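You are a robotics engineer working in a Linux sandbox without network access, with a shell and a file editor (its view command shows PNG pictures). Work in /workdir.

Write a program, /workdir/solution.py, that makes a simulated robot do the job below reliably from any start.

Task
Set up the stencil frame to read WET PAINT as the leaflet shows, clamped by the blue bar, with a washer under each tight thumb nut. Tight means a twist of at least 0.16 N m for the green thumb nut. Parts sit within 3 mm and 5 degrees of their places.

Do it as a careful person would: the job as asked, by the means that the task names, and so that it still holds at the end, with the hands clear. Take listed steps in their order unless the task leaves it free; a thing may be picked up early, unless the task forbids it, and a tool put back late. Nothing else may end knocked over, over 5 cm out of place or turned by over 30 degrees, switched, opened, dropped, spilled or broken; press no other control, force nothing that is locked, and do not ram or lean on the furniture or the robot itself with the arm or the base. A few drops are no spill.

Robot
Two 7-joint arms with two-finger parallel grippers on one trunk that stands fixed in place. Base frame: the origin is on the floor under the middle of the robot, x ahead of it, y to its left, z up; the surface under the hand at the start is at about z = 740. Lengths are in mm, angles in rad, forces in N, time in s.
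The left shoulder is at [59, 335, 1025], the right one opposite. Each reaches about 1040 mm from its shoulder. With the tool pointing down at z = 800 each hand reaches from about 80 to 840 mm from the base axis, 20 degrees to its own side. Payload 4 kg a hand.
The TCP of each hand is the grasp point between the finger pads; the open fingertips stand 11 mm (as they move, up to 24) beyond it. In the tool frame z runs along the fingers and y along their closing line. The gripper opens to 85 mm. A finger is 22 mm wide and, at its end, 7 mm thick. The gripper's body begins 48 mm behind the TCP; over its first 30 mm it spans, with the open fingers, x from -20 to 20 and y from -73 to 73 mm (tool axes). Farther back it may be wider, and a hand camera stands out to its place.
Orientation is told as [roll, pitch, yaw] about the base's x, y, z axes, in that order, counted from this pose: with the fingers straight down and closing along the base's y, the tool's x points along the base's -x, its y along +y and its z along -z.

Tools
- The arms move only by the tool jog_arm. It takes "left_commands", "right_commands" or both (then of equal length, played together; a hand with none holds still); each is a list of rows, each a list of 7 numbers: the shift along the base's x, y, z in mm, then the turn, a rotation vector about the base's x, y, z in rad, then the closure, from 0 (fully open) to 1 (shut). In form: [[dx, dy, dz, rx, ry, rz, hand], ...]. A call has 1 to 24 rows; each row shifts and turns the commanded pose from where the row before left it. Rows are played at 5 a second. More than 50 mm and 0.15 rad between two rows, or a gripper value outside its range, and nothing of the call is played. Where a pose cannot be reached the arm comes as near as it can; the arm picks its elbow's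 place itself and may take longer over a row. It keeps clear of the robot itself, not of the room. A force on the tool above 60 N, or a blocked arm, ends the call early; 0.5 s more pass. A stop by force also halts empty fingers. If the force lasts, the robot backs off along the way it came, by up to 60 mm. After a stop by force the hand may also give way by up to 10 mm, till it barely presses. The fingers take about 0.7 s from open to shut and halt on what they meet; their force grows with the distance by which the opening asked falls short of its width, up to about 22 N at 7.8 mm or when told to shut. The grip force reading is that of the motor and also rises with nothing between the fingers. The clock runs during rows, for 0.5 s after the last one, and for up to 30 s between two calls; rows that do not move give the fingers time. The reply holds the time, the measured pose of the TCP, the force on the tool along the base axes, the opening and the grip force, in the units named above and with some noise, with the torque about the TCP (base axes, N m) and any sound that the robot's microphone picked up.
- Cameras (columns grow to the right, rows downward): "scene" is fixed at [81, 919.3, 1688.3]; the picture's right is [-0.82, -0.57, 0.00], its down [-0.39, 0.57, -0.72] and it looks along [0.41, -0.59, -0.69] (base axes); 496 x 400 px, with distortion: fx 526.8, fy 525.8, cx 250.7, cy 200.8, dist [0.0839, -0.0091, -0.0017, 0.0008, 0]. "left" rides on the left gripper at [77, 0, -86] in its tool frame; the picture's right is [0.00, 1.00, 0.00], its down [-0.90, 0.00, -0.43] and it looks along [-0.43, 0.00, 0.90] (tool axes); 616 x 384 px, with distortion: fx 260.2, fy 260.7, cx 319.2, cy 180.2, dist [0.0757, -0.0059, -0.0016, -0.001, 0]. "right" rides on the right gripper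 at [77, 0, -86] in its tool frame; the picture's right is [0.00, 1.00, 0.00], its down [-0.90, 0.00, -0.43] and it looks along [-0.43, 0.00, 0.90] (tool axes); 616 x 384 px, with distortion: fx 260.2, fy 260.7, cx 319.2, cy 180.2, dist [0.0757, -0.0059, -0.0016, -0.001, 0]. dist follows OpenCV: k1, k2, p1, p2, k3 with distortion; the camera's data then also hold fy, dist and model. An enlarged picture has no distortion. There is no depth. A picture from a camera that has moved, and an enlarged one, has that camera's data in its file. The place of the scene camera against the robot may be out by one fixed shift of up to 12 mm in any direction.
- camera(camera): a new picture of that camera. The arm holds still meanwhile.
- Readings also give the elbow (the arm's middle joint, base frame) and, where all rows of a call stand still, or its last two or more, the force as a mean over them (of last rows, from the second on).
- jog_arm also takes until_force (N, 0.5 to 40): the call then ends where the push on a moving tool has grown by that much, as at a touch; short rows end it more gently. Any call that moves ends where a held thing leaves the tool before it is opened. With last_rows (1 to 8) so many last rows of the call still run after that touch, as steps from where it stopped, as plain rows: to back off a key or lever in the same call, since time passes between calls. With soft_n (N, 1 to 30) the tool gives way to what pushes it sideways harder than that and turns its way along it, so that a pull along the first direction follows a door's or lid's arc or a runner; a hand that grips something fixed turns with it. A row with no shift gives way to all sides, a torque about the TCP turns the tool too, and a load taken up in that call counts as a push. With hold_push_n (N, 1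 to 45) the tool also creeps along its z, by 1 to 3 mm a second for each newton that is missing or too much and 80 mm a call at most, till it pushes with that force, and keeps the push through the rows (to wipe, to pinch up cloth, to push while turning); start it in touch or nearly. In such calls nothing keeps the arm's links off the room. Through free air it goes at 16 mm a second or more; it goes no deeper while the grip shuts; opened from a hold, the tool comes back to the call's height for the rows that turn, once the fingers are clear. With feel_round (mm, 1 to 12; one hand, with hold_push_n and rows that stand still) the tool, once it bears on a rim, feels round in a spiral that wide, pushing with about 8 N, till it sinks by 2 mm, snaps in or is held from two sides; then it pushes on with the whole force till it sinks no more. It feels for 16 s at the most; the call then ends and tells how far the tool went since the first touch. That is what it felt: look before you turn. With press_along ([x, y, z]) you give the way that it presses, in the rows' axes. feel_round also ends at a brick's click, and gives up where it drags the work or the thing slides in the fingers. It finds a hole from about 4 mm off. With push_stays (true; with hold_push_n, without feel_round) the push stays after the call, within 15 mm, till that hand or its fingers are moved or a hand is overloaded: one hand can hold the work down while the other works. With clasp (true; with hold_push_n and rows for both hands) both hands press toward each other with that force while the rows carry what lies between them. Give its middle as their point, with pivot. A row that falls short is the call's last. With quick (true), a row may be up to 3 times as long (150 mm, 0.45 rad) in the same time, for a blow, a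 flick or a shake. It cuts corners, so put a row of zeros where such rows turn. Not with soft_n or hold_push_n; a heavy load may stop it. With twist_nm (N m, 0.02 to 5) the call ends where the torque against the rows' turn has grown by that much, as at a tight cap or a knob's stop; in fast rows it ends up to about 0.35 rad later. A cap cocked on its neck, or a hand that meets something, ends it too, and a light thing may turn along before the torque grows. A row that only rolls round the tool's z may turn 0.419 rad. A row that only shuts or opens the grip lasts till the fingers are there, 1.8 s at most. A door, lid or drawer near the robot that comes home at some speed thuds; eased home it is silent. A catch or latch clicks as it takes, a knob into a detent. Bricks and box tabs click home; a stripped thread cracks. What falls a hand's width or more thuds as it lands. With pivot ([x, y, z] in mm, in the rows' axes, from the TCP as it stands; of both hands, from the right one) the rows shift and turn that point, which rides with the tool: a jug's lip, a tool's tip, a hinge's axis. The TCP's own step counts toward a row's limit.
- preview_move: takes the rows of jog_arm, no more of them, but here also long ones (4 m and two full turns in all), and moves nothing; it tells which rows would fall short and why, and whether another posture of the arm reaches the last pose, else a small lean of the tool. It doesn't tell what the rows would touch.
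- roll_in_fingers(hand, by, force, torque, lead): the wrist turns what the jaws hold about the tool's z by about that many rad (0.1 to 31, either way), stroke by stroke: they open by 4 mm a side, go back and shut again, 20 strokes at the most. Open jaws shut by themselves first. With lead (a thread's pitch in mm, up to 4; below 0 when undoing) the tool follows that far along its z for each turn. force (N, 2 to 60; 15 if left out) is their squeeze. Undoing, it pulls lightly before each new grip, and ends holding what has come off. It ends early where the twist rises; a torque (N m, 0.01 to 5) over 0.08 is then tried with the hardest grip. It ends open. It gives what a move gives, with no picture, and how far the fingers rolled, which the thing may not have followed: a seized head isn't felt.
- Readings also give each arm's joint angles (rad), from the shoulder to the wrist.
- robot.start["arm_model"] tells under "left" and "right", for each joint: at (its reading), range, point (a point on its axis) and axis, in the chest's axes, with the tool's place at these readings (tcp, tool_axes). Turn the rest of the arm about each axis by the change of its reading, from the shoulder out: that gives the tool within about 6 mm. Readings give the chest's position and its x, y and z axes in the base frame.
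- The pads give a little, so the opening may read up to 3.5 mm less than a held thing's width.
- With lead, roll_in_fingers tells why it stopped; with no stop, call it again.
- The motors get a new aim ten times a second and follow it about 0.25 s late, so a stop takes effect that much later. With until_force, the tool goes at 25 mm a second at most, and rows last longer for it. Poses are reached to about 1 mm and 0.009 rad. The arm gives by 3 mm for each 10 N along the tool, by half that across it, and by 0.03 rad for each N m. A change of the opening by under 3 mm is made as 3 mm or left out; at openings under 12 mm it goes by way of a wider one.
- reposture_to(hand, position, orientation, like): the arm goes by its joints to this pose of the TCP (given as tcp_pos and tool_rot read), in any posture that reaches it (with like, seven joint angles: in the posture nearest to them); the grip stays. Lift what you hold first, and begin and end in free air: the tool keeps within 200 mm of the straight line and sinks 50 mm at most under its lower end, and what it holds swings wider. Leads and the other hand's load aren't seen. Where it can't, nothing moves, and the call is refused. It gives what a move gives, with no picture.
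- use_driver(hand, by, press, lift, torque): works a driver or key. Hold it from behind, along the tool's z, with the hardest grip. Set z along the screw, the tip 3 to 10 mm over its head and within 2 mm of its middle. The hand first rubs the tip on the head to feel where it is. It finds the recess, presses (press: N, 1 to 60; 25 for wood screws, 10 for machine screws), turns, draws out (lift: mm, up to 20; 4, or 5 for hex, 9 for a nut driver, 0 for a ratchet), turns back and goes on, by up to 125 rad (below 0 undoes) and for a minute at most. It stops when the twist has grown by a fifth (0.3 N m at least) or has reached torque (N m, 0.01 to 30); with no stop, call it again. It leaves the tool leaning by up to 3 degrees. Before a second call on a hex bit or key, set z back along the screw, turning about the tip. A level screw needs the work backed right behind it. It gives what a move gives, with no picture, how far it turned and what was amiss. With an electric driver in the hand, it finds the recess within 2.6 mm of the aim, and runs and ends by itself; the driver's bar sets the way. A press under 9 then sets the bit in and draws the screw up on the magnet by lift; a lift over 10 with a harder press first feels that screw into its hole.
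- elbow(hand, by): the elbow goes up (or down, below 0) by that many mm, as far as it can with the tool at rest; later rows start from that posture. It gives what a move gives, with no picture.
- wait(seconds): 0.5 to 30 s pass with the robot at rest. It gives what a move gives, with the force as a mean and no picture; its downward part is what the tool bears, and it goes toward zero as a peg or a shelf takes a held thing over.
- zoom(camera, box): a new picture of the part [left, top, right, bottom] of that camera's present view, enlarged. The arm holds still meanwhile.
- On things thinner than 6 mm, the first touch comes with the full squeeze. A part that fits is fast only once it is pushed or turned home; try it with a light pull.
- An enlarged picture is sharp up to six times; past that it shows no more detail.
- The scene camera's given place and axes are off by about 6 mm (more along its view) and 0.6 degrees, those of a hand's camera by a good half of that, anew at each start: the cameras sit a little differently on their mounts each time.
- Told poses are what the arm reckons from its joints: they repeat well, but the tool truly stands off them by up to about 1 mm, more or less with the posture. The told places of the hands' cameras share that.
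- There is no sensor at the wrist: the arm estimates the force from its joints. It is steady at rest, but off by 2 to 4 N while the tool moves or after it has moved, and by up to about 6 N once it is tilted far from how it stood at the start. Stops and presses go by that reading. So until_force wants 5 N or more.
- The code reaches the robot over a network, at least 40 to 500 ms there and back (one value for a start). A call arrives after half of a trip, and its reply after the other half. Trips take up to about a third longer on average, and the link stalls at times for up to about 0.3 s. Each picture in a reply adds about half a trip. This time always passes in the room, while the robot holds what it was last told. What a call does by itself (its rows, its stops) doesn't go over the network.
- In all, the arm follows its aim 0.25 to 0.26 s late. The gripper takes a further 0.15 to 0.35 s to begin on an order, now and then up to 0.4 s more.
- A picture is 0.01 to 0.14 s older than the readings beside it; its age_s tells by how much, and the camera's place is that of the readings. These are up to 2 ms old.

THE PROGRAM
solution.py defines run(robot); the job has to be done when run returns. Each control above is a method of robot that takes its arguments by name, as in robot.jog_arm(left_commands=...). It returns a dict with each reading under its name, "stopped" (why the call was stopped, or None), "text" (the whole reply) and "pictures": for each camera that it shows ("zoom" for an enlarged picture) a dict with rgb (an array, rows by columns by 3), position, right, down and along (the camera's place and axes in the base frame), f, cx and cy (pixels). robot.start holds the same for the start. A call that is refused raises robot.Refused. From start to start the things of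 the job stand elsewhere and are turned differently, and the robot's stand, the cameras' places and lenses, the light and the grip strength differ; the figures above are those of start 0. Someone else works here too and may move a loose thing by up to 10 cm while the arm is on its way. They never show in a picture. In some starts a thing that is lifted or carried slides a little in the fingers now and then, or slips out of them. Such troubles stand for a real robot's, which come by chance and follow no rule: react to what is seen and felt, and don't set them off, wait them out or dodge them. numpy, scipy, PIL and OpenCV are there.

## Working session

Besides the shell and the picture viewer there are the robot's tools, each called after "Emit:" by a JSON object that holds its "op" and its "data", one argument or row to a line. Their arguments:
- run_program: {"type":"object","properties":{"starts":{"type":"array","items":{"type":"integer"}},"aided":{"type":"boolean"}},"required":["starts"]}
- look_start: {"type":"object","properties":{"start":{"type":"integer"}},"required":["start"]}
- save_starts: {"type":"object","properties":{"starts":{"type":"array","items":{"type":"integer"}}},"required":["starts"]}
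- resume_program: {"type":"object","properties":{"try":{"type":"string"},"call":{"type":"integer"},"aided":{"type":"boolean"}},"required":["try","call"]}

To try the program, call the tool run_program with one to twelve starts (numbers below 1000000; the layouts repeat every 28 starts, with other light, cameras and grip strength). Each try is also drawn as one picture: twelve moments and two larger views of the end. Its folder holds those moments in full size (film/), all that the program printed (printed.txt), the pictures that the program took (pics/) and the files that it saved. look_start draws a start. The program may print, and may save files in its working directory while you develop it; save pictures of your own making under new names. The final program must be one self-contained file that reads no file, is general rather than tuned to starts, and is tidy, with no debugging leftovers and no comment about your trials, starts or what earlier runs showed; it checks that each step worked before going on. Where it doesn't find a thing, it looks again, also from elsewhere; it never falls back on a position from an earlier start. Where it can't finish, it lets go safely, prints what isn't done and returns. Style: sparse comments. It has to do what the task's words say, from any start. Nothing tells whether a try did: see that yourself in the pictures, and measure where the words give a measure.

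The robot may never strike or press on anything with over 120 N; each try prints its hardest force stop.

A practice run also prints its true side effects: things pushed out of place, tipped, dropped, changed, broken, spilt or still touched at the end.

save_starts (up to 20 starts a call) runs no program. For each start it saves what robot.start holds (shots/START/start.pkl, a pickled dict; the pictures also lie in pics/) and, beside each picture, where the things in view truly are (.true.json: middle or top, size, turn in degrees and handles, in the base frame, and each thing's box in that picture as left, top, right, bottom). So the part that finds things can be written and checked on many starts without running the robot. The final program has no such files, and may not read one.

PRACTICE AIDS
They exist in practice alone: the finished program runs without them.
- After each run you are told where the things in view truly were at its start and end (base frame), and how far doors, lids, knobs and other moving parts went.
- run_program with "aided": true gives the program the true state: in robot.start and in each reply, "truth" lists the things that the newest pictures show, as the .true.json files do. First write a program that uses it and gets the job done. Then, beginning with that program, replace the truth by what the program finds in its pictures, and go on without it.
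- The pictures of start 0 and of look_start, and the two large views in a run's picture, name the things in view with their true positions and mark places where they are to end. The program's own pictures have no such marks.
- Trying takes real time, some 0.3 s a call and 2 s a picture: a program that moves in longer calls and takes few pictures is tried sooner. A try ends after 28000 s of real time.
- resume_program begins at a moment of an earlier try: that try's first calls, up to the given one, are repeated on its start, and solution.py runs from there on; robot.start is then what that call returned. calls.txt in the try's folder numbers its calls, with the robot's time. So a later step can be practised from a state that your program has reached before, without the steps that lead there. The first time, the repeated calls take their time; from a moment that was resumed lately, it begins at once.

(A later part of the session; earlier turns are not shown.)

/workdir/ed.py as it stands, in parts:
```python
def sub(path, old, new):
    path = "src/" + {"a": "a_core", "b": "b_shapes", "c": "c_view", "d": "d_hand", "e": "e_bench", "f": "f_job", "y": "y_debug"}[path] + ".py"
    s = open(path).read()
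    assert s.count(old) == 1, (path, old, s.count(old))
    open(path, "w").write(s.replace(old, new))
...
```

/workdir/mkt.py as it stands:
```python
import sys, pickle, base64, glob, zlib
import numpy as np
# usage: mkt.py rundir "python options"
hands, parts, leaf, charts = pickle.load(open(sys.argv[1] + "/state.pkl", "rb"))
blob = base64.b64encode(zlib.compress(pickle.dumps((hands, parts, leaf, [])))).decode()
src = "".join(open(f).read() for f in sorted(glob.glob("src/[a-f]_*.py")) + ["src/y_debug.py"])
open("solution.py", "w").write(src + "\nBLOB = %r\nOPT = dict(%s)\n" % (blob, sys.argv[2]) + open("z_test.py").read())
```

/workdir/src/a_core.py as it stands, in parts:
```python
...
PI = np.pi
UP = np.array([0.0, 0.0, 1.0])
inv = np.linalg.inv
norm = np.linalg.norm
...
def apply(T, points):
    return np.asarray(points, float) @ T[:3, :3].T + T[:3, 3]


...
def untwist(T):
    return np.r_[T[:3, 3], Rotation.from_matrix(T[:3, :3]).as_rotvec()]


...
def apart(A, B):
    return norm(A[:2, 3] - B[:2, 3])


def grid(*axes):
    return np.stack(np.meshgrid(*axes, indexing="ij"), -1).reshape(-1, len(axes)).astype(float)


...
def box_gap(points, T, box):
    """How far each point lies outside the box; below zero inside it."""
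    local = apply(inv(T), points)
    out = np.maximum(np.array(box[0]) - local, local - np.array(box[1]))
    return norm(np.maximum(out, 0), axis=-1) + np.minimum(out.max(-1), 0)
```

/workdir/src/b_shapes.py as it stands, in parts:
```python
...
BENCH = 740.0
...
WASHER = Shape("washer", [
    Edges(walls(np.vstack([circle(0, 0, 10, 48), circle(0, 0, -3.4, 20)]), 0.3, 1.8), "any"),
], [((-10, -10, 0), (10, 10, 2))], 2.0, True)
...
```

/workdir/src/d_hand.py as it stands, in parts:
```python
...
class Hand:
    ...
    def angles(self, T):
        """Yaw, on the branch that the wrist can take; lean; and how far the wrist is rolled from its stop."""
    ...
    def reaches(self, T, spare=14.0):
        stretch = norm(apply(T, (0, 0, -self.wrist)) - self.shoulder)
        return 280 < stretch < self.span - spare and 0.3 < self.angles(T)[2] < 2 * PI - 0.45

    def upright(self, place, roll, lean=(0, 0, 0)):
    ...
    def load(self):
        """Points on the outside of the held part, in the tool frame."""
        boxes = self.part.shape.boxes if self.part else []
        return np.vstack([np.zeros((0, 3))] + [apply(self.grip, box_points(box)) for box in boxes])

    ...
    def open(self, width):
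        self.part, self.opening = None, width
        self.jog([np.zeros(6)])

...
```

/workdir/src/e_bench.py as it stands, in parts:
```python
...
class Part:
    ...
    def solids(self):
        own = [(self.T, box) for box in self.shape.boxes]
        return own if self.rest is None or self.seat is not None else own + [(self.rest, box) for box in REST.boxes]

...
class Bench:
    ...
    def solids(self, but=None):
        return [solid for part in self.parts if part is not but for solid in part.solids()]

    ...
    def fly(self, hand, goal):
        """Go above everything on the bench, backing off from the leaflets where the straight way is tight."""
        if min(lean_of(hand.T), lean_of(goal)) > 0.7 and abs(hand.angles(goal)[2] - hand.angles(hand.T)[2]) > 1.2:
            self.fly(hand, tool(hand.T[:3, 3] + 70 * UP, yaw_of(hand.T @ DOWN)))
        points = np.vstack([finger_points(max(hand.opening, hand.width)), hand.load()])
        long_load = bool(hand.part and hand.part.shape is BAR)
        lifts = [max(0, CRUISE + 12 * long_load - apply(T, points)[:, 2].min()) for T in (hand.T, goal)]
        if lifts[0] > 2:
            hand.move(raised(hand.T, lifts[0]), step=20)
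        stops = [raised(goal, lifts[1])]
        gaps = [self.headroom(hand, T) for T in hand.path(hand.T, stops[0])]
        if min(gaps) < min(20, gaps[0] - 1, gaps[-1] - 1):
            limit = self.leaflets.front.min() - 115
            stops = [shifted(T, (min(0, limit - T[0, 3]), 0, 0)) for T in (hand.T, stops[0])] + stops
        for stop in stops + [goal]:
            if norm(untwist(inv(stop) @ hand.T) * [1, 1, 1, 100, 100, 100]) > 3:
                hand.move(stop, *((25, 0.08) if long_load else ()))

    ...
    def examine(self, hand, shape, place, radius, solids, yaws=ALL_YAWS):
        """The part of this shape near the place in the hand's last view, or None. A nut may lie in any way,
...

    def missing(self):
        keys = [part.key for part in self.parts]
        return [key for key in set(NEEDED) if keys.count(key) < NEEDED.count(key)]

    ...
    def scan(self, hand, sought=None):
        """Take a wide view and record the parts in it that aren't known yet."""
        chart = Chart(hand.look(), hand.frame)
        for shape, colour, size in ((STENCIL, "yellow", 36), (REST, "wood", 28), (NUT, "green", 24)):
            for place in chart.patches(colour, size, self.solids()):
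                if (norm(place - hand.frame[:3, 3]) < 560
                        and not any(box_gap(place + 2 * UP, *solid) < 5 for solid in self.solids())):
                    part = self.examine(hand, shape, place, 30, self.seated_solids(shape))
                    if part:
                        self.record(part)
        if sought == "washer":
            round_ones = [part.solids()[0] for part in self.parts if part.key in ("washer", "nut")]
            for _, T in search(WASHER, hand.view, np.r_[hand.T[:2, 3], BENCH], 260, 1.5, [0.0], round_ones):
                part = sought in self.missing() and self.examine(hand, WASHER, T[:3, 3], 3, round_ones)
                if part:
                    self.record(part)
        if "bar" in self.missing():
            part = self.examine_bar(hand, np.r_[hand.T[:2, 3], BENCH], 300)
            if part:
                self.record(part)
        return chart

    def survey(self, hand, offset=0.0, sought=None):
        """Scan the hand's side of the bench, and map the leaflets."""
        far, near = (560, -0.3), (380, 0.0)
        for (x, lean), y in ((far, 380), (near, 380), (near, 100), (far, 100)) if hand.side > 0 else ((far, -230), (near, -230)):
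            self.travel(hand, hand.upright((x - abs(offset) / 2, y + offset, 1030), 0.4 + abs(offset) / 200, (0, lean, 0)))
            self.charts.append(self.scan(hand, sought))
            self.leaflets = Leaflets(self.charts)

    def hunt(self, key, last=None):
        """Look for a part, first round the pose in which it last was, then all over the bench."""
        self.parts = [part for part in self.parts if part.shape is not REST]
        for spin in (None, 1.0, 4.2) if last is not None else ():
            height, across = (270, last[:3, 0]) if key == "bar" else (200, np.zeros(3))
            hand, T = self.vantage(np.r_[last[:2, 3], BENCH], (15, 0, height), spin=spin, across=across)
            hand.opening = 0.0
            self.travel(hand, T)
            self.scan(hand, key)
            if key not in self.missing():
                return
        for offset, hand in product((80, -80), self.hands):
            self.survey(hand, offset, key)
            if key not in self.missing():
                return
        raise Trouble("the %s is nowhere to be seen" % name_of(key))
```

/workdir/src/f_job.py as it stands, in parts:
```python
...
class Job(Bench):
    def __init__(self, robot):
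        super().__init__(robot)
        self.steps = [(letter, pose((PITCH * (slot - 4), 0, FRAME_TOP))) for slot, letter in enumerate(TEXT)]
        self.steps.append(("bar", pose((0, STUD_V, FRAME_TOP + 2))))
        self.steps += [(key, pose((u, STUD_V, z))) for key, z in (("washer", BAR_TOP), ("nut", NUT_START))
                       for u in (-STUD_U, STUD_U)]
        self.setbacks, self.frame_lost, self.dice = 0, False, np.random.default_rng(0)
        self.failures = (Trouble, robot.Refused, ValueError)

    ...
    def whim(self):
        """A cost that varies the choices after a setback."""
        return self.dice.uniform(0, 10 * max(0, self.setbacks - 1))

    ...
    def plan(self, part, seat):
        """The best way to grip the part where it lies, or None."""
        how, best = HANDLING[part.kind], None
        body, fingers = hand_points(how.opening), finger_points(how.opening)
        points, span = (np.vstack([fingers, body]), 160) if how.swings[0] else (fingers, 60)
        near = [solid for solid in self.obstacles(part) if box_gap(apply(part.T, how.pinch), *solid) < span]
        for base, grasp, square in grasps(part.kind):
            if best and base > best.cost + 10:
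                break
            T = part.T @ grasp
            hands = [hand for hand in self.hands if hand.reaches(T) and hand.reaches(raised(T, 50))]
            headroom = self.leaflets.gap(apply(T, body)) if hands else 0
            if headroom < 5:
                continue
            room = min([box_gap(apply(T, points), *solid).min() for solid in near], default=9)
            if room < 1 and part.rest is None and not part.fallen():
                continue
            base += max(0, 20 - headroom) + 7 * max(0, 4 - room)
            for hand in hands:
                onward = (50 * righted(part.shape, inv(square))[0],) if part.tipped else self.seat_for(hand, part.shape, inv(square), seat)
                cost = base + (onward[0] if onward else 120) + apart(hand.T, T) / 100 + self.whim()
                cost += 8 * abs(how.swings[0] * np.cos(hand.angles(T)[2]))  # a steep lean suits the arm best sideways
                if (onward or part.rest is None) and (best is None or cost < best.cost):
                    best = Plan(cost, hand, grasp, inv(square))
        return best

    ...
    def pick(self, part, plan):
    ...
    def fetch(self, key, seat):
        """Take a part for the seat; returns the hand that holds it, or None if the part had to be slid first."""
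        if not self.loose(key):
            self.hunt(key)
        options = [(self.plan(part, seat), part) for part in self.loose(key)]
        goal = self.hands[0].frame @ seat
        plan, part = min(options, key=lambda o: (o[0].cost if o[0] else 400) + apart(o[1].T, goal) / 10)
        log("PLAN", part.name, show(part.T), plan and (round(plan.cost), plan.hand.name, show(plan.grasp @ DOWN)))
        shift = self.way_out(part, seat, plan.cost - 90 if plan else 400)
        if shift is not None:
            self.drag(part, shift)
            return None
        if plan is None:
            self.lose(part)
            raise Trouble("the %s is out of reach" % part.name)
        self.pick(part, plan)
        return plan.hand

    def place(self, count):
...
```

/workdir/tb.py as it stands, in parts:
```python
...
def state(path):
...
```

```bash
cd /workdir && ls runs | tail -20; ls shots; cat runs/039_start9/printed.txt | cut -c1-200 | grep -v "^ *jog" | head -120; ls runs/039_start9 | head -30
```

```text
029_start3
029_start4
029_start5
029_start6
030_start6
031_start6
032_start0
033_start0
033_start2
033_start4
033_start7
034_start0
034_start10
034_start8
034_start9
035_start1
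036_start1
037_start1
038_start1
039_start9
0
1
10
11
12
13
2
3
4
5
6
7
8
9
PLAN washer (614.9 338.5 756.2 | 0.01 -0.03 82.60) (2, 'left', '(0.0 0.0 20.6 | 0.00 0.00 90.00)')
  #1 examine l rest q0.94 s1.00 (614.9 338.6 740.9 | -0.05 0.45 82.59)
  pick (0.3 -0.2 -0.2 | -0.24 0.14 0.36) 20.2
DROPPED
HELD washer width 0.0 of 20.2 at [625.3 293.9 795.2] before [614.  338.6 794.5] None
TROUBLE Trouble the washer has left the fingers
  #2 examine l rest q0.84 s1.00 (614.6 338.9 740.0 | 0.38 -0.25 -97.18)
  #3 examine l washer q0.99 s1.00 (625.4 310.1 740.2 | 0.10 0.09 0.00)
RECORD bare washer (625.4 310.1 740.2 | 0.10 0.09 0.00) [('steel washer', [627.0, 309.0, 745.0], [20.0, 20.0, 2.0]), ('washer rest', [616.0, 338.0, 748.0], [40.0, 40.0, 16.0])]
PLAN washer (625.4 310.1 740.2 | 0.10 0.09 0.00) (21, 'left', '(-0.0 -12.4 23.1 | 57.30 -0.00 -90.00)')
  #4 examine l washer q0.96 s1.00 (626.1 311.2 740.6 | 0.07 0.01 0.00)
  pick (0.4 1.5 0.1 | 0.08 -0.36 -0.06) 19.4
  #5 frame l frame q1.00 s0.50 (0.4 -0.8 0.7 | -0.03 -0.13 0.30)
  #6 grip l washer q1.00 s0.75 (0.5 0.1 -4.2 | 0.00 6.35 -0.08)
  miss [[-3.42, 2.42, 1.6]]
  #7 frame l frame q1.00 s0.24 (-0.1 0.1 0.5 | -0.02 -0.04 -0.02)
  #8 grip l washer q1.00 s0.75 (0.5 -0.1 -0.2 | -0.00 -1.52 -0.06)
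  miss [[0.65, 0.02, 1.01]]
  #9 frame l frame q1.00 s0.40 (0.3 -0.2 0.6 | -0.02 -0.07 0.00)
  #10 grip l washer q0.98 s0.75 (0.1 0.1 -0.0 | -0.00 -0.55 -0.04)
  miss [[0.39, 0.03, -0.12]]
  #11 frame l frame q1.00 s0.23 (-0.4 0.1 0.4 | -0.02 -0.03 0.02)
  #12 grip l washer q0.92 s0.75 (-2.4 0.1 1.3 | -0.00 7.82 0.10)
  down True [[1.19, 0.17, 0.72]]
  #13 frame l frame q1.00 s0.49 (0.2 0.2 0.5 | 0.01 -0.09 0.00)
  #14 seated l washer q1.00 s0.71 (-0.2 0.5 -0.3 | -0.29 -0.02 0.00)
  sits [[0.47, 0.16, -0.34]]
PLAN washer (607.6 -234.4 756.0 | 0.05 -0.04 -73.25) (5, 'right', '(0.0 0.0 20.6 | 0.00 0.00 -90.00)')
  #15 examine r rest q0.92 s1.00 (609.9 -235.4 740.7 | -0.06 0.32 -73.26)
  pick (-0.2 0.0 -0.0 | 0.17 0.06 -0.13) 20.2
DROPPED
HELD washer width 0.0 of 20.2 at [ 615.  -172.5  795.9] before [ 610.3 -235.5  795.9] None
TROUBLE Trouble the washer has left the fingers
  #16 examine r rest q0.86 s1.00 (609.2 -236.2 740.1 | -0.40 -0.03 106.74)
  #17 examine r washer q0.91 s1.00 (641.4 -197.8 739.5 | 0.05 -0.00 -0.00)
RECORD bare washer (641.4 -197.8 739.5 | 0.05 -0.00 -0.00) [('steel washer', [642.0, -199.0, 741.0], [20.0, 20.0, 2.0])]
PLAN washer (641.4 -197.8 739.5 | 0.05 -0.00 -0.00) (16, 'right', '(-3.2 -11.9 23.1 | 55.34 -14.83 -105.00)')
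  #18 examine r washer q0.94 s1.00 (641.5 -196.9 739.4 | -0.08 0.04 0.00)
  pick (-1.2 -0.2 -0.4 | 0.07 0.49 -0.06) 18.7
  #19 frame r frame q1.00 s0.54 (-0.6 -0.9 -0.2 | 0.00 -0.13 0.13)
  #20 grip r washer q1.00 s0.76 (-0.7 -0.0 0.7 | -0.01 0.03 -0.34)
  miss [[0.94, 0.56, -0.83]]
  #21 frame r frame q0.99 s0.53 (0.0 0.0 -0.2 | 0.00 -0.10 -0.01)
  #22 grip r washer q1.00 s0.76 (0.1 0.0 -0.0 | -0.00 0.77 -0.18)
  miss [[-0.72, 0.68, 0.22]]
  #23 frame r frame q0.98 s0.52 (0.1 0.1 -0.3 | -0.01 -0.14 0.01)
  #24 grip r washer q1.00 s0.76 (-1.1 -0.1 -0.1 | 0.00 4.22 -0.10)
  miss [[-0.34, -0.14, -0.69]]
  #25 frame r frame q0.98 s0.46 (-0.1 0.0 -0.1 | -0.02 -0.12 0.00)
  #26 grip r washer q0.98 s0.76 (2.8 -0.3 2.2 | 0.03 -14.74 0.22)
  down False [[-0.3, -0.61, 1.18]]
  #27 frame r frame q0.99 s0.61 (0.3 0.2 -0.2 | -0.02 -0.13 -0.01)
  #28 seated r washer q0.93 s0.60 (-0.3 -0.2 -0.3 | -0.57 -0.15 0.00)
  sits [[0.17, -0.29, -0.27]]
PLAN nut (377.2 273.4 740.6 | -0.00 0.01 -3.51) (3, 'left', '(0.0 0.0 27.8 | 0.00 0.00 -120.00)')
  #29 examine l nut q1.00 s1.00 (377.7 273.3 741.3 | 0.01 -0.05 -0.00)
  pick (-0.2 0.0 0.0 | -0.07 -0.03 -0.19) 25.6
DROPPED
HELD nut width 0.0 of 25.6 at [458.5 268.5 792.9] before [378.2 272.7 791.7] None
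TROUBLE Trouble the nut has left the fingers
  #30 examine l rest q0.37 s0.97 (216.3 455.4 740.4 | -0.14 0.01 -179.87)
  #31 examine l rest q0.62 s0.83 (215.8 242.3 740.0 | 0.28 -0.30 -90.57)
RECORD washer (213.6 243.9 756.0 | 0.02 -0.07 -90.57) []
  #32 examine l rest q0.51 s1.00 (215.5 276.1 739.8 | -0.21 0.10 90.33)
  #33 examine l rest q0.48 s1.00 (216.6 347.6 739.8 | -0.02 -0.29 2.80)
  #34 examine l nut on its top q1.00 s1.00 (426.0 228.7 740.8 | -0.23 0.13 0.00)
RECORD nut on its top (426.0 228.7 740.8 | -0.23 0.13 0.00) [('green thumb nut', [426.0, 228.0, 748.0], [26.0, 26.0, 16.0])]
PLAN nut (541.6 -254.6 740.2 | -0.06 -0.07 5.27) (19, 'left', '(0.0 3.3 27.5 | -11.46 0.00 -90.00)')
  #35 examine l nut q1.00 s1.00 (543.7 -255.8 740.8 | 0.17 0.05 0.00)
  pick (-0.7 -0.7 -0.6 | 0.04 -0.00 -0.09) 25.9
DROPPED
HELD nut width 0.0 of 25.9 at [ 561.1 -144.9  792.3] before [ 543.6 -255.6  791.9] None
TROUBLE Trouble the nut has left the fingers
  #36 examine l rest q0.34 s1.00 (569.3 -388.6 740.0 | 0.17 -0.02 93.63)
  #37 examine l rest q0.86 s1.00 (610.0 -236.9 739.9 | -0.61 0.04 -73.46)
  #38 examine l nut on its side q0.93 s1.00 (592.7 -271.5 740.1 | 0.11 0.00 -81.63)
RECORD nut on its side (592.7 -271.5 740.1 | 0.11 0.00 -81.63) [('green thumb nut', [593.0, -270.0, 753.0], [26.0, 26.0, 16.0])]
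PLAN nut (592.7 -271.5 740.1 | 0.11 0.00 -81.63) (16, 'right', '(14.2 0.0 24.5 | 0.00 57.30 0.00)')
  #39 examine r nut on its side q0.95 s1.00 (592.6 -271.7 740.2 | -0.80 -0.12 -81.90)
STOP stopped in row 2 (right hand): the arm was blocked (forearm on something outside); the commanded pose is now the measured one
TROUBLE Trouble stopped in row 2 (right hand): the arm was blocked (forearm on something outside); the commanded pose is now the measured one
PLAN nut (592.6 -271.7 740.2 | -0.80 -0.12 -81.90) (12, 'right', '(14.2 0.0 24.5 | 0.00 57.30 0.00)')
  #40 examine r nut on its side q0.93 s1.00 (592.8 -271.7 740.2 | -0.55 -0.08 -82.00)
STOP stopped in row 2 (right hand): the arm was blocked (forearm on something outside); the commanded pose is now the measured one
TROUBLE Trouble stopped in row 2 (right hand): the arm was blocked (forearm on something outside); the commanded pose is now the measured one
PLAN nut (592.8 -271.7 740.2 | -0.55 -0.08 -82.00) (12, 'right', '(14.2 0.0 24.5 | 0.00 57.30 0.00)')
  #41 examine r nut on its side q0.91 s1.00 (592.6 -272.1 740.2 | -0.57 -0.09 -82.04)
STOP stopped in row 2 (right hand): the arm was blocked (forearm on something outside); the commanded pose is now the measured one
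TROUBLE Trouble stopped in row 2 (right hand): the arm was blocked (forearm on something outside); the commanded pose is now the measured one
PLAN nut (592.6 -272.1 740.2 | -0.57 -0.09 -82.04) (9, 'right', '(14.2 0.0 24.5 | 0.00 57.30 0.00)')
  #42 examine r nut on its side q0.95 s1.00 (592.6 -271.9 740.2 | -0.79 -0.12 -81.83)
STOP stopped in row 2 (right hand): the arm was blocked (forearm on something outside); the commanded pose is now the measured one
TROUBLE Trouble stopped in row 2 (right hand): the arm was blocked (forearm on something outside); the commanded pose is now the measured one
PLAN nut (592.6 -271.9 740.2 | -0.79 -0.12 -81.83) (18, 'right', '(14.2 0.0 24.5 | 0.00 57.30 0.00)')
  #43 examine r nut on its side q0.95 s1.00 (592.7 -271.9 740.2 | -0.57 -0.09 -81.93)
STOP stopped in row 2 (right hand): the arm was blocked (forearm on something outside); the commanded pose is now the measured one
TROUBLE Trouble stopped in row 2 (right hand): the arm was blocked (forearm on something outside); the commanded pose is now the measured one
PLAN nut (592.7 -271.9 740.2 | -0.57 -0.09 -81.93) (22, 'right', '(14.2 0.0 24.5 | 0.00 57.30 0.00)')
  #44 examine r nut on its side q0.89 s1.00 (592.9 -272.0 740.2 | -0.65 -0.10 -82.29)
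STOP stopped in row 2 (right hand): the arm was blocked (forearm on something outside); the commanded pose is now the measured one
TROUBLE Trouble stopped in row 2 (right hand): the arm was blocked (forearm on something outside); the commanded pose is now the measured one
PLAN nut (592.9 -272.0 740.2 | -0.65 -0.10 -82.29) (19, 'right', '(14.2 0.0 24.5 | 0.00 57.30 0.00)')
  #45 examine r nut on its side q0.89 s1.00 (592.6 -272.2 740.2 | -0.51 -0.08 -82.26)
STOP stopped in row 2 (right hand): the arm was blocked (forearm on something outside); the commanded pose is now the measured one
TROUBLE Trouble stopped in row 2 (right hand): the arm was blocked (forearm on something outside); the commanded pose is now the measured one
PLAN nut (592.6 -272.2 740.2 | -0.51 -0.08 -82.26) (20, 'right', '(14.2 0.0 24.5 | 0.00 57.30 0.00)')
  #46 examine r nut on its side q0.95 s1.00 (592.8 -271.9 740.2 | -0.77 -0.12 -81.89)
STOP stopped in row 2 (right hand): the arm was blocked (forearm on something outside); the commanded pose is now the measured one
TROUBLE Trouble stopped in row 2 (right hand): the arm was blocked (forearm on something outside); the commanded pose is now the measured one
PLAN nut (592.8 -271.9 740.2 | -0.77 -0.12 -81.89) (20, 'right', '(14.2 0.0 24.5 | 0.00 57.30 0.00)')
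  #47 examine r nut on its side q0.87 s1.00 (592.5 -271.9 740.1 | -0.53 -0.08 -82.00)
STOP stopped in row 2 (right hand): the arm was blocked (forearm on something outside); the commanded pose is now the measured one
TROUBLE Trouble stopped in row 2 (right hand): the arm was blocked (forearm on something outside); the commanded pose is now the measured one
PLAN nut (592.5 -271.9 740.1 | -0.53 -0.08 -82.00) (9, 'right', '(14.2 0.0 24.5 | 0.00 57.30 0.00)')
  #48 examine r nut on its side q0.91 s1.00 (592.8 -272.0 740.2 | -0.64 -0.10 -82.09)
STOP stopped in row 2 (right hand): the arm was blocked (forearm on something outside); the commanded pose is now the measured one
TROUBLE Trouble stopped in row 2 (right hand): the arm was blocked (forearm on something outside); the commanded pose is now the measured one
PLAN nut (592.8 -272.0 740.2 | -0.64 -0.10 -82.09) (15, 'right', '(14.2 0.0 24.5 | 0.00 57.30 0.00)')
  #49 examine r nut on its side q0.89 s1.00 (592.6 -271.8 740.2 | -0.51 -0.07 -82.27)
STOP stopped in row 2 (right hand): the arm was blocked (forearm on something outside); the commanded pose is now the measured one
calls.txt
film
film.png
n001.jpg
n001.pkl
n002.jpg
n002.pkl
n003.jpg
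n003.pkl
n004.jpg
n004.pkl
n005.jpg
n005.pkl
n006.jpg
n006.pkl
n007.jpg
n007.pkl
n008.jpg
n008.pkl
n009.jpg
n009.pkl
n010.jpg
n010.pkl
n011.jpg
n011.pkl
n012.jpg
n012.pkl
n013.jpg
n013.pkl
n014.jpg
```

```bash
cd /workdir && ls shots/9 shots/9/pics; python - <<'E'
import json,glob
for s in range(14):
    seen={}
    for f in glob.glob(f"shots/{s}/pics/*.true.json"):
        d=json.load(open(f))
        d=d if isinstance(d,list) else d.get("things",d)
        for t in d: seen[(t["name"],tuple(t.get("centre",t.get("top"))))]=t
    own=[k for k in seen if any(w in k[0] for w in("stencil","washer","thumb nut","bar","leaflet"))]
    fr=[k for k in own if "frame" in k[0]]
    print(s,"frame",fr, "own y range",min(k[1][1] for k in own if "leaflet" not in k[0]),max(k[1][1] for k in own if "leaflet" not in k[0]))
    print("    ",[(k[0],k[1],seen[k]["size"]) for k in seen if k not in own and (seen[k]["size"][2]>50 or k[1][2]>800)])
E
```

```text
shots/9:
pics
start.pkl

shots/9/pics:
000_left.json
000_left.png
000_left.true.json
000_right.json
000_right.png
000_right.true.json
000_scene.json
000_scene.png
000_scene.true.json
0 frame [('stencil frame', (566.0, 131.0, 761.0))] own y range -200.0 509.0
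     []
1 frame [('stencil frame', (576.0, 231.0, 761.0))] own y range -83.0 572.0
     []
2 frame [('stencil frame', (622.0, 143.0, 761.0))] own y range -163.0 489.0
     []
3 frame [('stencil frame', (613.0, 160.0, 761.0))] own y range -190.0 524.0
     []
4 frame [('stencil frame', (563.0, 210.0, 761.0))] own y range -96.0 535.0
     []
5 frame [('stencil frame', (607.0, 184.0, 761.0))] own y range -196.0 506.0
     []
6 frame [('stencil frame', (554.0, 76.0, 761.0))] own y range -266.0 369.0
     []
7 frame [('stencil frame', (568.0, 108.0, 761.0))] own y range -215.0 424.0
     []
8 frame [('stencil frame', (615.0, 203.0, 761.0))] own y range -90.0 528.0
     []
9 frame [('stencil frame', (609.0, 67.0, 761.0))] own y range -278.0 366.0
     []
10 frame [('stencil frame', (564.0, 161.0, 761.0))] own y range -196.0 477.0
     []
11 frame [('stencil frame', (603.0, 173.0, 761.0))] own y range -179.0 507.0
     []
12 frame [('stencil frame', (566.0, 172.0, 761.0))] own y range -193.0 484.0
     []
13 frame [('stencil frame', (573.0, 84.0, 761.0))] own y range -295.0 386.0
     []
```

View /workdir/runs/039_start9/film.png

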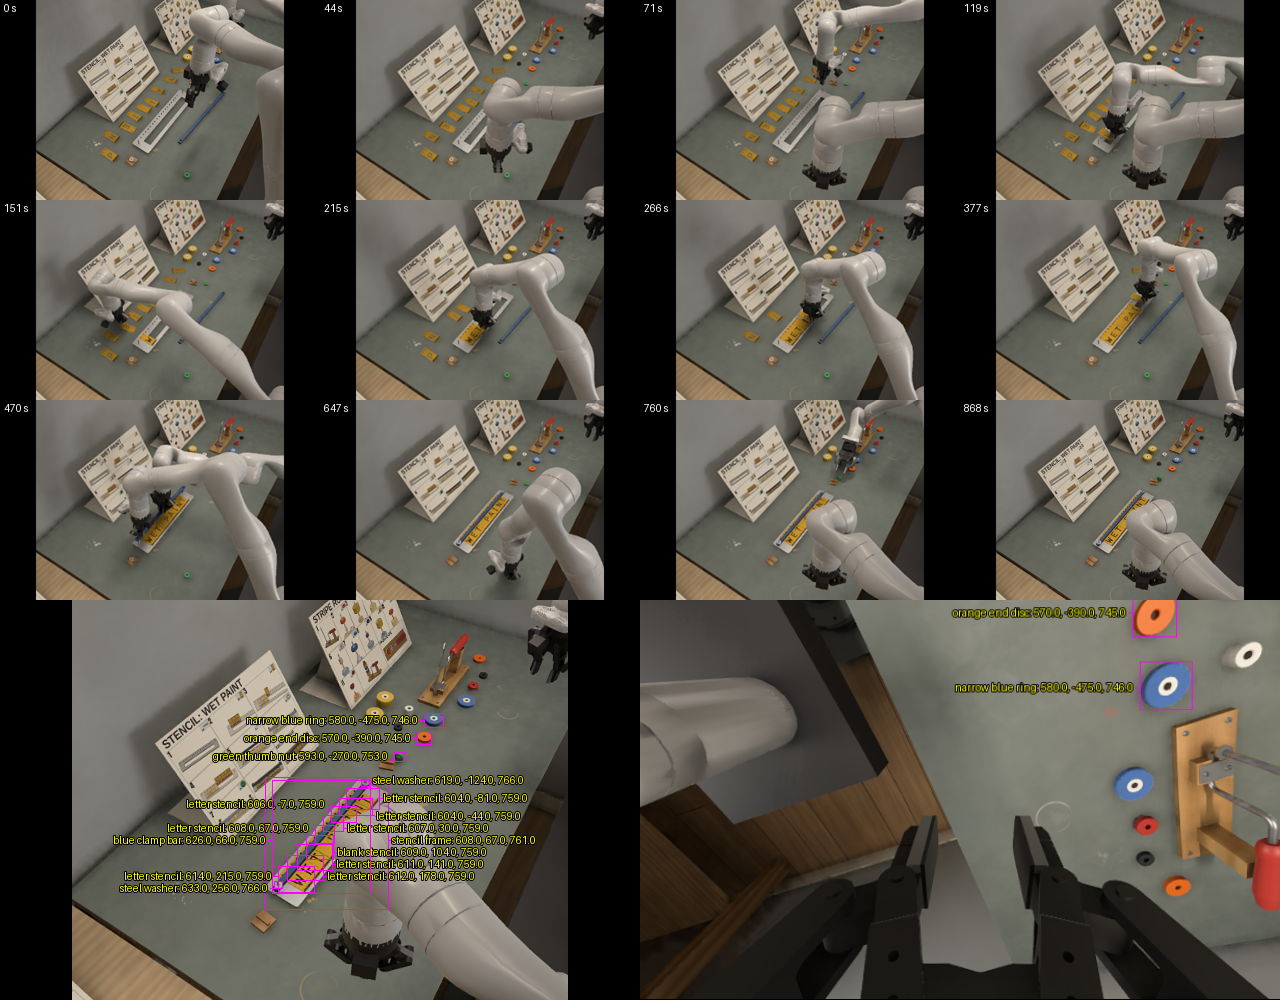

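```bash
cd /workdir && python - <<'E'
import json,glob,cv2,numpy as np
ims=[cv2.resize(cv2.imread(f"shots/{s}/pics/000_scene.png"),None,fx=0.8,fy=0.8) for s in range(14)]
ims+= [ims[0]*0]*2
cv2.imwrite("/tmp/a.jpg",np.vstack([np.hstack(ims[i:i+4]) for i in range(0,16,4)]))
for s in range(14):
    seen={}
    for f in glob.glob(f"shots/{s}/pics/*.true.json"):
        d=json.load(open(f))
        d=d if isinstance(d,list) else d.get("things",d)
        for t in d: seen[(t["name"],tuple(t.get("centre",t.get("top"))))]=t
    print(s,[(k[0],k[1],seen[k]["size"]) for k in seen if not any(w in k[0] for w in("stencil","washer","thumb nut","clamp bar"))][:8])
E
```

```text
0 [('orange end disc', (520.0, -340.0, 745.0), [40.0, 40.0, 10.0])]
1 [('orange end disc', (520.0, -240.0, 745.0), [40.0, 40.0, 10.0])]
2 [('orange end disc', (570.0, -290.0, 745.0), [40.0, 40.0, 10.0])]
3 [('orange end disc', (570.0, -290.0, 745.0), [40.0, 40.0, 10.0])]
4 [('orange end disc', (520.0, -240.0, 745.0), [40.0, 40.0, 10.0])]
5 [('orange end disc', (570.0, -290.0, 745.0), [40.0, 40.0, 10.0])]
6 [('orange end disc', (520.0, -390.0, 745.0), [40.0, 40.0, 10.0])]
7 [('orange end disc', (520.0, -340.0, 745.0), [40.0, 40.0, 10.0])]
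8 [('orange end disc', (570.0, -240.0, 745.0), [40.0, 40.0, 10.0])]
9 [('orange end disc', (570.0, -390.0, 745.0), [40.0, 40.0, 10.0])]
10 []
11 [('orange end disc', (570.0, -290.0, 745.0), [40.0, 40.0, 10.0])]
12 []
13 []
```

View /tmp/a.jpg

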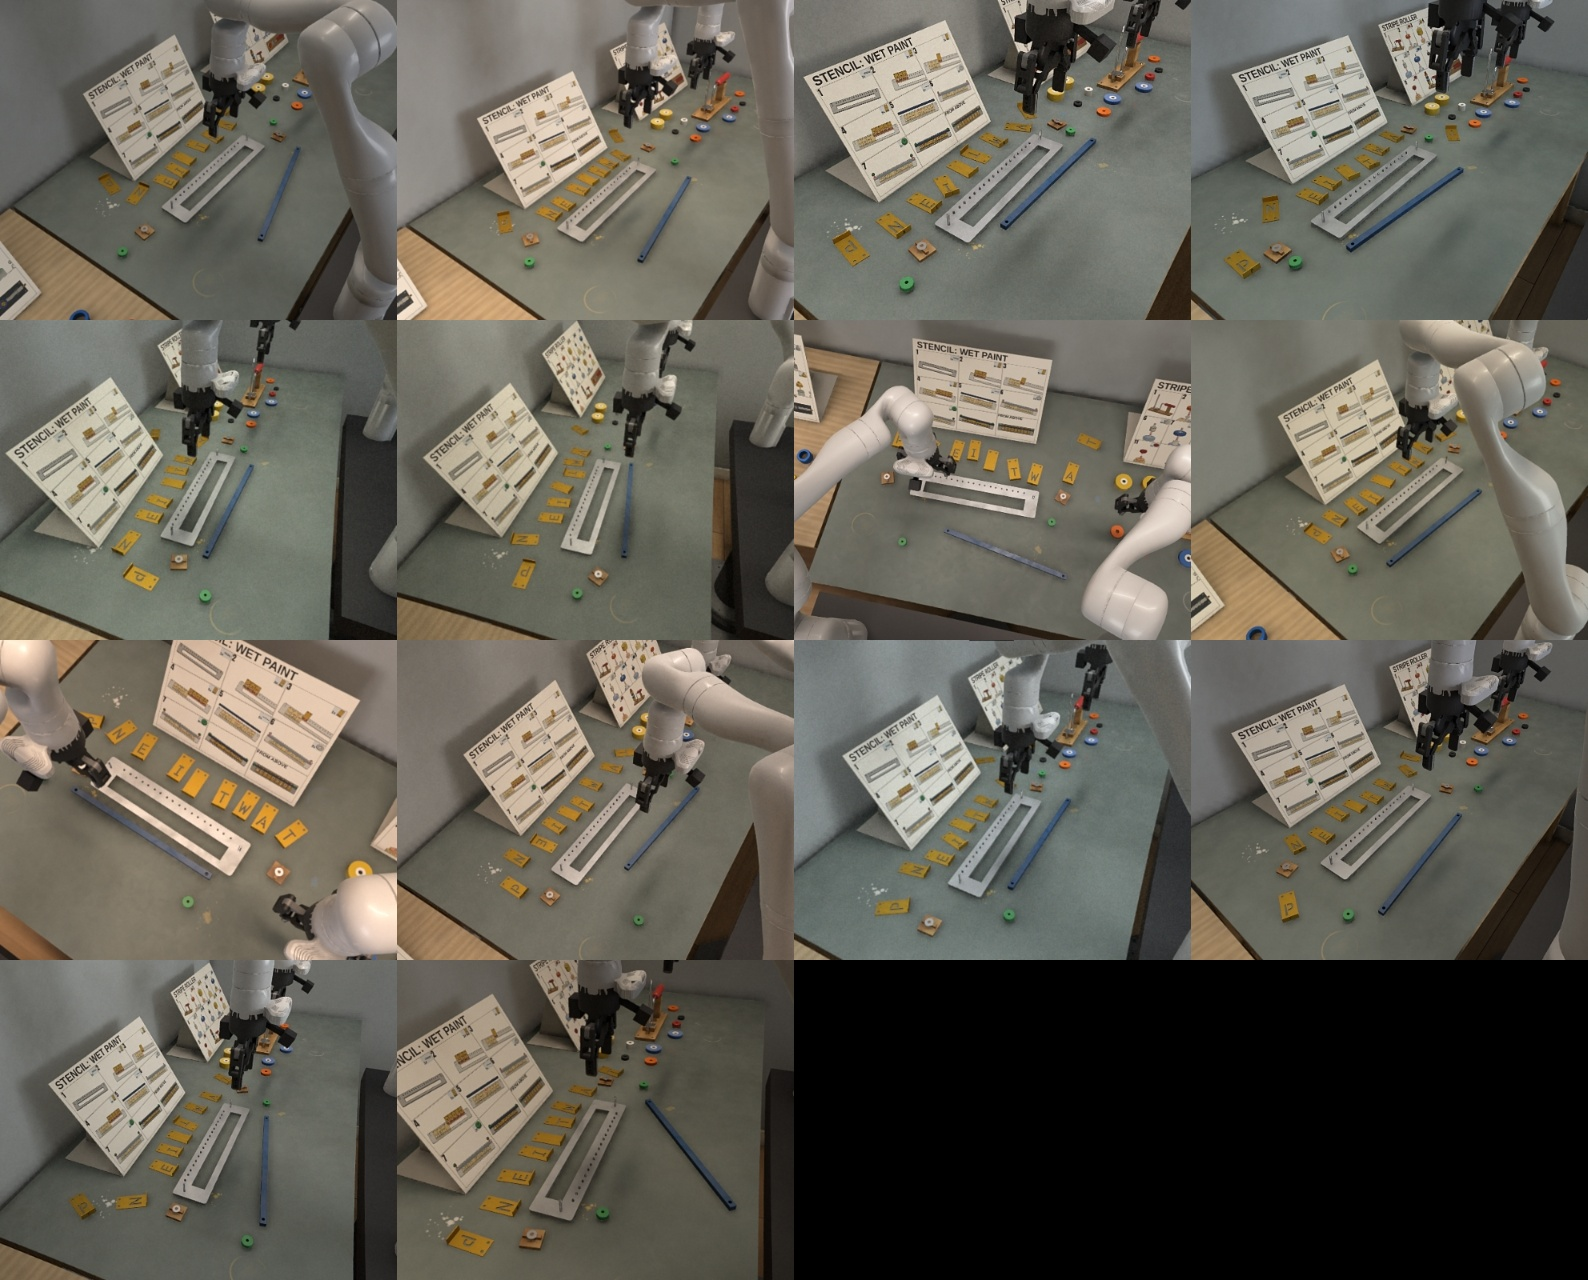

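```bash
cd /workdir && cat ed.py; grep -h "examine . rest" runs/03[2-4]_*/printed.txt runs/029_*/printed.txt | awk '{print $5,$6,$7,$8}' | sort | awk '{print}' | head -60; python - <<'E'
import pickle
h,*_=pickle.load(open("runs/034_start9/state.pkl","rb"))
print(h[0]["wrist"],h[0]["span"])
E
```

```text
def sub(path, old, new):
    path = "src/" + {"a": "a_core", "b": "b_shapes", "c": "c_view", "d": "d_hand", "e": "e_bench", "f": "f_job", "y": "y_debug"}[path] + ".py"
    s = open(path).read()
    assert s.count(old) == 1, (path, old, s.count(old))
    open(path, "w").write(s.replace(old, new))
def between(path, start, end, new):
    path = "src/" + {"a": "a_core", "b": "b_shapes", "c": "c_view", "d": "d_hand", "e": "e_bench", "f": "f_job", "y": "y_debug"}[path] + ".py"
    s = open(path).read()
    assert s.count(start) == 1, (path, start, s.count(start))
    i = s.index(start); j = s.index(end, i)
    open(path, "w").write(s[:i] + new + s[j:])
309.50016155084637 735.1905296662337
```

```bash
cd /workdir && grep -h -i "rest\|washer q" runs/034_start9/printed.txt | head; grep -h " rest q" runs/03[2-9]_*/printed.txt runs/029_*/printed.txt | sed 's/.* rest q/q/' | sort | awk '{print $1,$2,$3,$4}' | tr '\n' ';' | cut -c1-6000
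```

```text
  #9 examine 0.28 l rest q0.12 s1.00 (506.6 597.0 740.0 | -0.02 -0.08 -101.38)
  #10 examine 0.71 l rest q0.90 s1.00 (615.2 338.5 740.3 | 0.14 -0.15 82.60)
  #11 examine 0.27 l rest q0.21 s1.00 (513.7 603.3 740.3 | -0.16 -0.16 -132.90)
  #14 examine 0.26 l rest q0.31 s0.95 (214.1 -174.7 740.6 | 0.01 -0.51 -0.10)
  #15 examine 0.60 l rest q0.36 s1.00 (567.3 -387.4 739.9 | -0.07 -0.07 115.19)
  #16 examine 0.68 l rest q0.86 s1.00 (608.5 -235.3 740.2 | -0.54 -0.04 -73.25)
  #24 examine 0.53 r rest q0.18 s1.00 (570.1 -389.8 740.2 | 0.02 0.02 137.77)
  #25 examine 0.51 r rest q0.23 s1.00 (569.9 -389.3 740.2 | -0.07 -0.07 138.35)
  #149 examine 0.82 l rest q0.94 s1.00 (614.8 338.6 740.8 | -0.05 0.43 82.63)
  #151 grip l washer q0.98 s0.76 (-1.3 -0.1 1.4 | 0.00 -0.82 0.00)
q0.11 s1.00 (462.8 651.1;q0.11 s1.00 (467.5 702.8;q0.12 s1.00 (463.5 649.0;q0.12 s1.00 (506.6 597.0;q0.13 s1.00 (571.5 -291.3;q0.14 s0.85 (511.0 -214.5;q0.16 s1.00 (519.5 -391.0;q0.17 s0.84 (527.5 -243.8;q0.17 s1.00 (460.8 652.6;q0.17 s1.00 (519.5 -340.0;q0.18 s1.00 (517.9 -291.0;q0.18 s1.00 (519.1 -340.0;q0.18 s1.00 (570.1 -389.8;q0.18 s1.00 (570.2 -289.3;q0.19 s0.86 (519.4 -290.4;q0.19 s1.00 (519.5 -340.2;q0.19 s1.00 (569.8 -290.5;q0.19 s1.00 (570.1 -288.7;q0.20 s0.48 (519.8 -238.9;q0.20 s1.00 (467.8 657.0;q0.21 s1.00 (216.0 534.8;q0.21 s1.00 (513.7 603.3;q0.21 s1.00 (520.9 -339.2;q0.21 s1.00 (521.1 -339.7;q0.21 s1.00 (568.2 -242.7;q0.22 s1.00 (216.0 550.4;q0.22 s1.00 (216.1 547.2;q0.22 s1.00 (520.5 -289.8;q0.22 s1.00 (523.1 -394.6;q0.22 s1.00 (567.0 -244.3;q0.23 s1.00 (216.0 551.0;q0.23 s1.00 (521.0 -339.9;q0.23 s1.00 (569.9 -389.3;q0.24 s0.73 (456.1 645.6;q0.24 s1.00 (521.1 -339.6;q0.24 s1.00 (571.8 -238.1;q0.25 s0.63 (520.8 -240.2;q0.26 s1.00 (569.0 -238.7;q0.27 s1.00 (216.1 552.9;q0.27 s1.00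 (521.5 -339.5;q0.27 s1.00 (568.5 -238.8;q0.27 s1.00 (575.5 -291.5;q0.28 s1.00 (617.4 -217.5;q0.30 s1.00 (519.9 -239.5;q0.31 s0.95 (214.1 -174.7;q0.31 s1.00 (520.1 -290.7;q0.32 s1.00 (571.5 -290.8;q0.32 s1.00 (573.0 -290.8;q0.33 s1.00 (518.5 -239.1;q0.33 s1.00 (519.7 -341.0;q0.33 s1.00 (522.9 -341.4;q0.33 s1.00 (523.2 -341.7;q0.33 s1.00 (523.7 -341.2;q0.33 s1.00 (567.2 -239.0;q0.33 s1.00 (575.5 -291.6;q0.34 s1.00 (569.3 -388.6;q0.35 s1.00 (518.5 -388.9;q0.36 s1.00 (567.3 -387.4;q0.37 s0.60 (575.5 -291.3;q0.37 s0.97 (216.3 455.4;q0.41 s0.68 (467.2 652.3;q0.48 s1.00 (216.6 347.6;q0.51 s1.00 (215.5 276.1;q0.53 s1.00 (219.4 -223.1;q0.54 s1.00 (219.7 -217.3;q0.57 s0.71 (164.9 465.6;q0.62 s0.83 (215.8 242.3;q0.66 s1.00 (215.6 112.1;q0.76 s0.61 (608.1 -172.0;q0.76 s1.00 (216.4 161.3;q0.78 s1.00 (498.0 -147.5;q0.79 s1.00 (216.1 178.9;q0.79 s1.00 (726.6 -132.0;q0.81 s1.00 (573.5 -96.4;q0.82 s0.95 (557.8 -136.2;q0.82 s1.00 (498.4 -147.4;q0.82 s1.00 (563.3 -117.3;q0.82 s1.00 (574.4 -96.2;q0.84 s1.00 (614.6 338.9;q0.84 s1.00 (655.0 -152.0;q0.85 s0.81 (597.6 -206.9;q0.85 s1.00 (498.4 -147.3;q0.86 s1.00 (608.5 -235.3;q0.86 s1.00 (609.2 -236.2;q0.86 s1.00 (610.0 -236.9;q0.86 s1.00 (636.0 -89.3;q0.87 s1.00 (215.5 61.0;q0.87 s1.00 (654.9 -152.1;q0.88 s1.00 (532.4 467.6;q0.88 s1.00 (550.2 369.6;q0.89 s0.99 (608.8 -171.4;q0.89 s1.00 (586.4 477.1;q0.89 s1.00 (597.7 453.9;q0.89 s1.00 (612.2 423.6;q0.89 s1.00 (612.2 423.6;q0.89 s1.00 (636.8 -87.9;q0.90 s1.00 (615.2 338.5;q0.91 s1.00 (521.3 441.9;q0.92 s1.00 (589.6 407.5;q0.92 s1.00 (609.9 -235.4;q0.92 s1.00 (612.5 423.5;q0.93 s1.00 (532.7 467.7;q0.93 s1.00 (597.0 453.9;q0.93 s1.00 (609.9 -235.5;q0.93 s1.00 (641.5 411.9;q0.93 s1.00 (641.8 411.9;q0.94 s0.98 (561.3 -116.1;q0.94 s0.99 (573.8 -95.0;q0.94 s1.00 (585.8 476.6;q0.94 s1.00 (611.0 423.4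;q0.94 s1.00 (614.8 338.6;q0.94 s1.00 (614.9 338.6;q0.94 s1.00 (637.3 -88.0;q0.94 s1.00 (639.5 411.4;q0.94 s1.00 (648.1 465.3;q0.94 s1.00 (648.8 465.6;q0.95 s0.96 (649.1 -149.6;q0.95 s1.00 (549.7 368.9;q0.98 s1.00 (636.5 -90.0;q0.99 s1.00 (520.2 442.4;q0.99 s1.00 (532.0 467.5;q0.99 s1.00 (588.4 408.0;q0.99 s1.00 (636.5 -90.1;q0.99 s1.00 (724.5 -132.5;q1.00 s0.98 (598.2 -207.8;q1.00 s1.00 (495.2 -145.8;q1.00 s1.00 (556.0 -136.8;
```

```bash
cd /workdir && python - <<'E'
from ed import *
sub("d", '''        stretch = norm(apply(T, (0, 0, -self.wrist)) - self.shoulder)
        return 280 < stretch < self.span - spare and 0.3 < self.angles(T)[2] < 2 * PI - 0.45
''', '''        """Whether the arm can take the pose without a low wrist straying over the neighbouring jobs."""
        wrist = apply(T, (0, 0, -self.wrist))
        strays = wrist[2] < BENCH + 280 and abs(wrist[1] - self.frame[1, 3]) > 430
        return not strays and 280 < norm(wrist - self.shoulder) < self.span - spare and 0.3 < self.angles(T)[2] < 2 * PI - 0.45
''')
sub("e", '''                if (norm(place - hand.frame[:3, 3]) < 560
                        and not any(box_gap(place + 2 * UP, *solid) < 5 for solid in self.solids())):
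''', '''                if self.in_range(place) and not any(box_gap(place + 2 * UP, *solid) < 5 for solid in self.solids()):
''')
sub("e", '''                part = sought in self.missing() and self.examine(hand, WASHER, T[:3, 3], 3, round_ones)
''', '''                wanted = sought in self.missing() and self.in_range(T[:3, 3])
                part = wanted and self.examine(hand, WASHER, T[:3, 3], 3, round_ones)
''')
sub("e", '''    def missing(self):
''', '''    def in_range(self, place):
        """Whether the place is on this job's part of the bench."""
        off = place - self.hands[0].frame[:3, 3]
        return norm(off) < 560 and off[0] > -350

    def missing(self):
''')
sub("f", '''                cost = base + (onward[0] if onward else 120) + apart(hand.T, T) / 100 + self.whim()
''', '''                cost = base + (onward[0] if onward else 120) + apart(hand.T, T) / 100 + self.whim()
                cost += 30 * sum(each is hand and offset(T, tried) < 15 for each, tried in self.tried)
''')
sub("f", '''        self.pick(part, plan)
        return plan.hand
''', '''        self.tried.append((plan.hand, part.T @ plan.grasp))
        self.pick(part, plan)
        return plan.hand
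''')
sub("f", '''        self.setbacks, self.frame_lost, self.dice = 0, False, np.random.default_rng(0)
''', '''        self.setbacks, self.tried, self.frame_lost, self.dice = 0, [], False, np.random.default_rng(0)
''')
sub("a", '''def grid(*axes):
''', '''def offset(A, B):
    """How far two poses differ, a turn counted at a lever of 100."""
    return norm(untwist(inv(A) @ B) * [1, 1, 1, 100, 100, 100])


def grid(*axes):
''')
sub("e", "if norm(untwist(inv(stop) @ hand.T) * [1, 1, 1, 100, 100, 100]) > 3:", "if offset(stop, hand.T) > 3:")
E
sed -i 's/offset=0.0, sought=None/aside=0.0, sought=None/; s/x - abs(offset) \/ 2, y + offset, 1030), 0.4 + abs(offset) \/ 200/x - abs(aside) \/ 2, y + aside, 1030), 0.4 + abs(aside) \/ 200/; s/for offset, hand in product((80, -80)/for aside, hand in product((80, -80)/; s/self.survey(hand, offset, key)/self.survey(hand, aside, key)/' src/e_bench.py; grep -n "offset" src/*.py
```

```text
src/a_core.py:90:def offset(A, B):
src/c_view.py:120:        offset = (best[1] - 8 + np.clip((before[best] - after[best]) / (2 * bend), -0.5, 0.5)) * step
src/c_view.py:122:        return np.c_[apply(inv(T), points), pixels + offset[:, None] * normals, normals, scale, found], len(shown)
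src/e_bench.py:119:            if offset(stop, hand.T) > 3:
src/f_job.py:124:                cost += 30 * sum(each is hand and offset(T, tried) < 15 for each, tried in self.tried)
```

```bash
cd /workdir && sed -i 's/        offset = (best\[1\] - 8/        shift = (best[1] - 8/; s/pixels + offset\[:, None\]/pixels + shift[:, None]/' src/c_view.py && python mkt.py runs/034_start9 "washer=[None,None], nut=[4,3], upto=14, tighten=True, tries=12" && python -m py_compile solution.py
```

```text
(no output)
```

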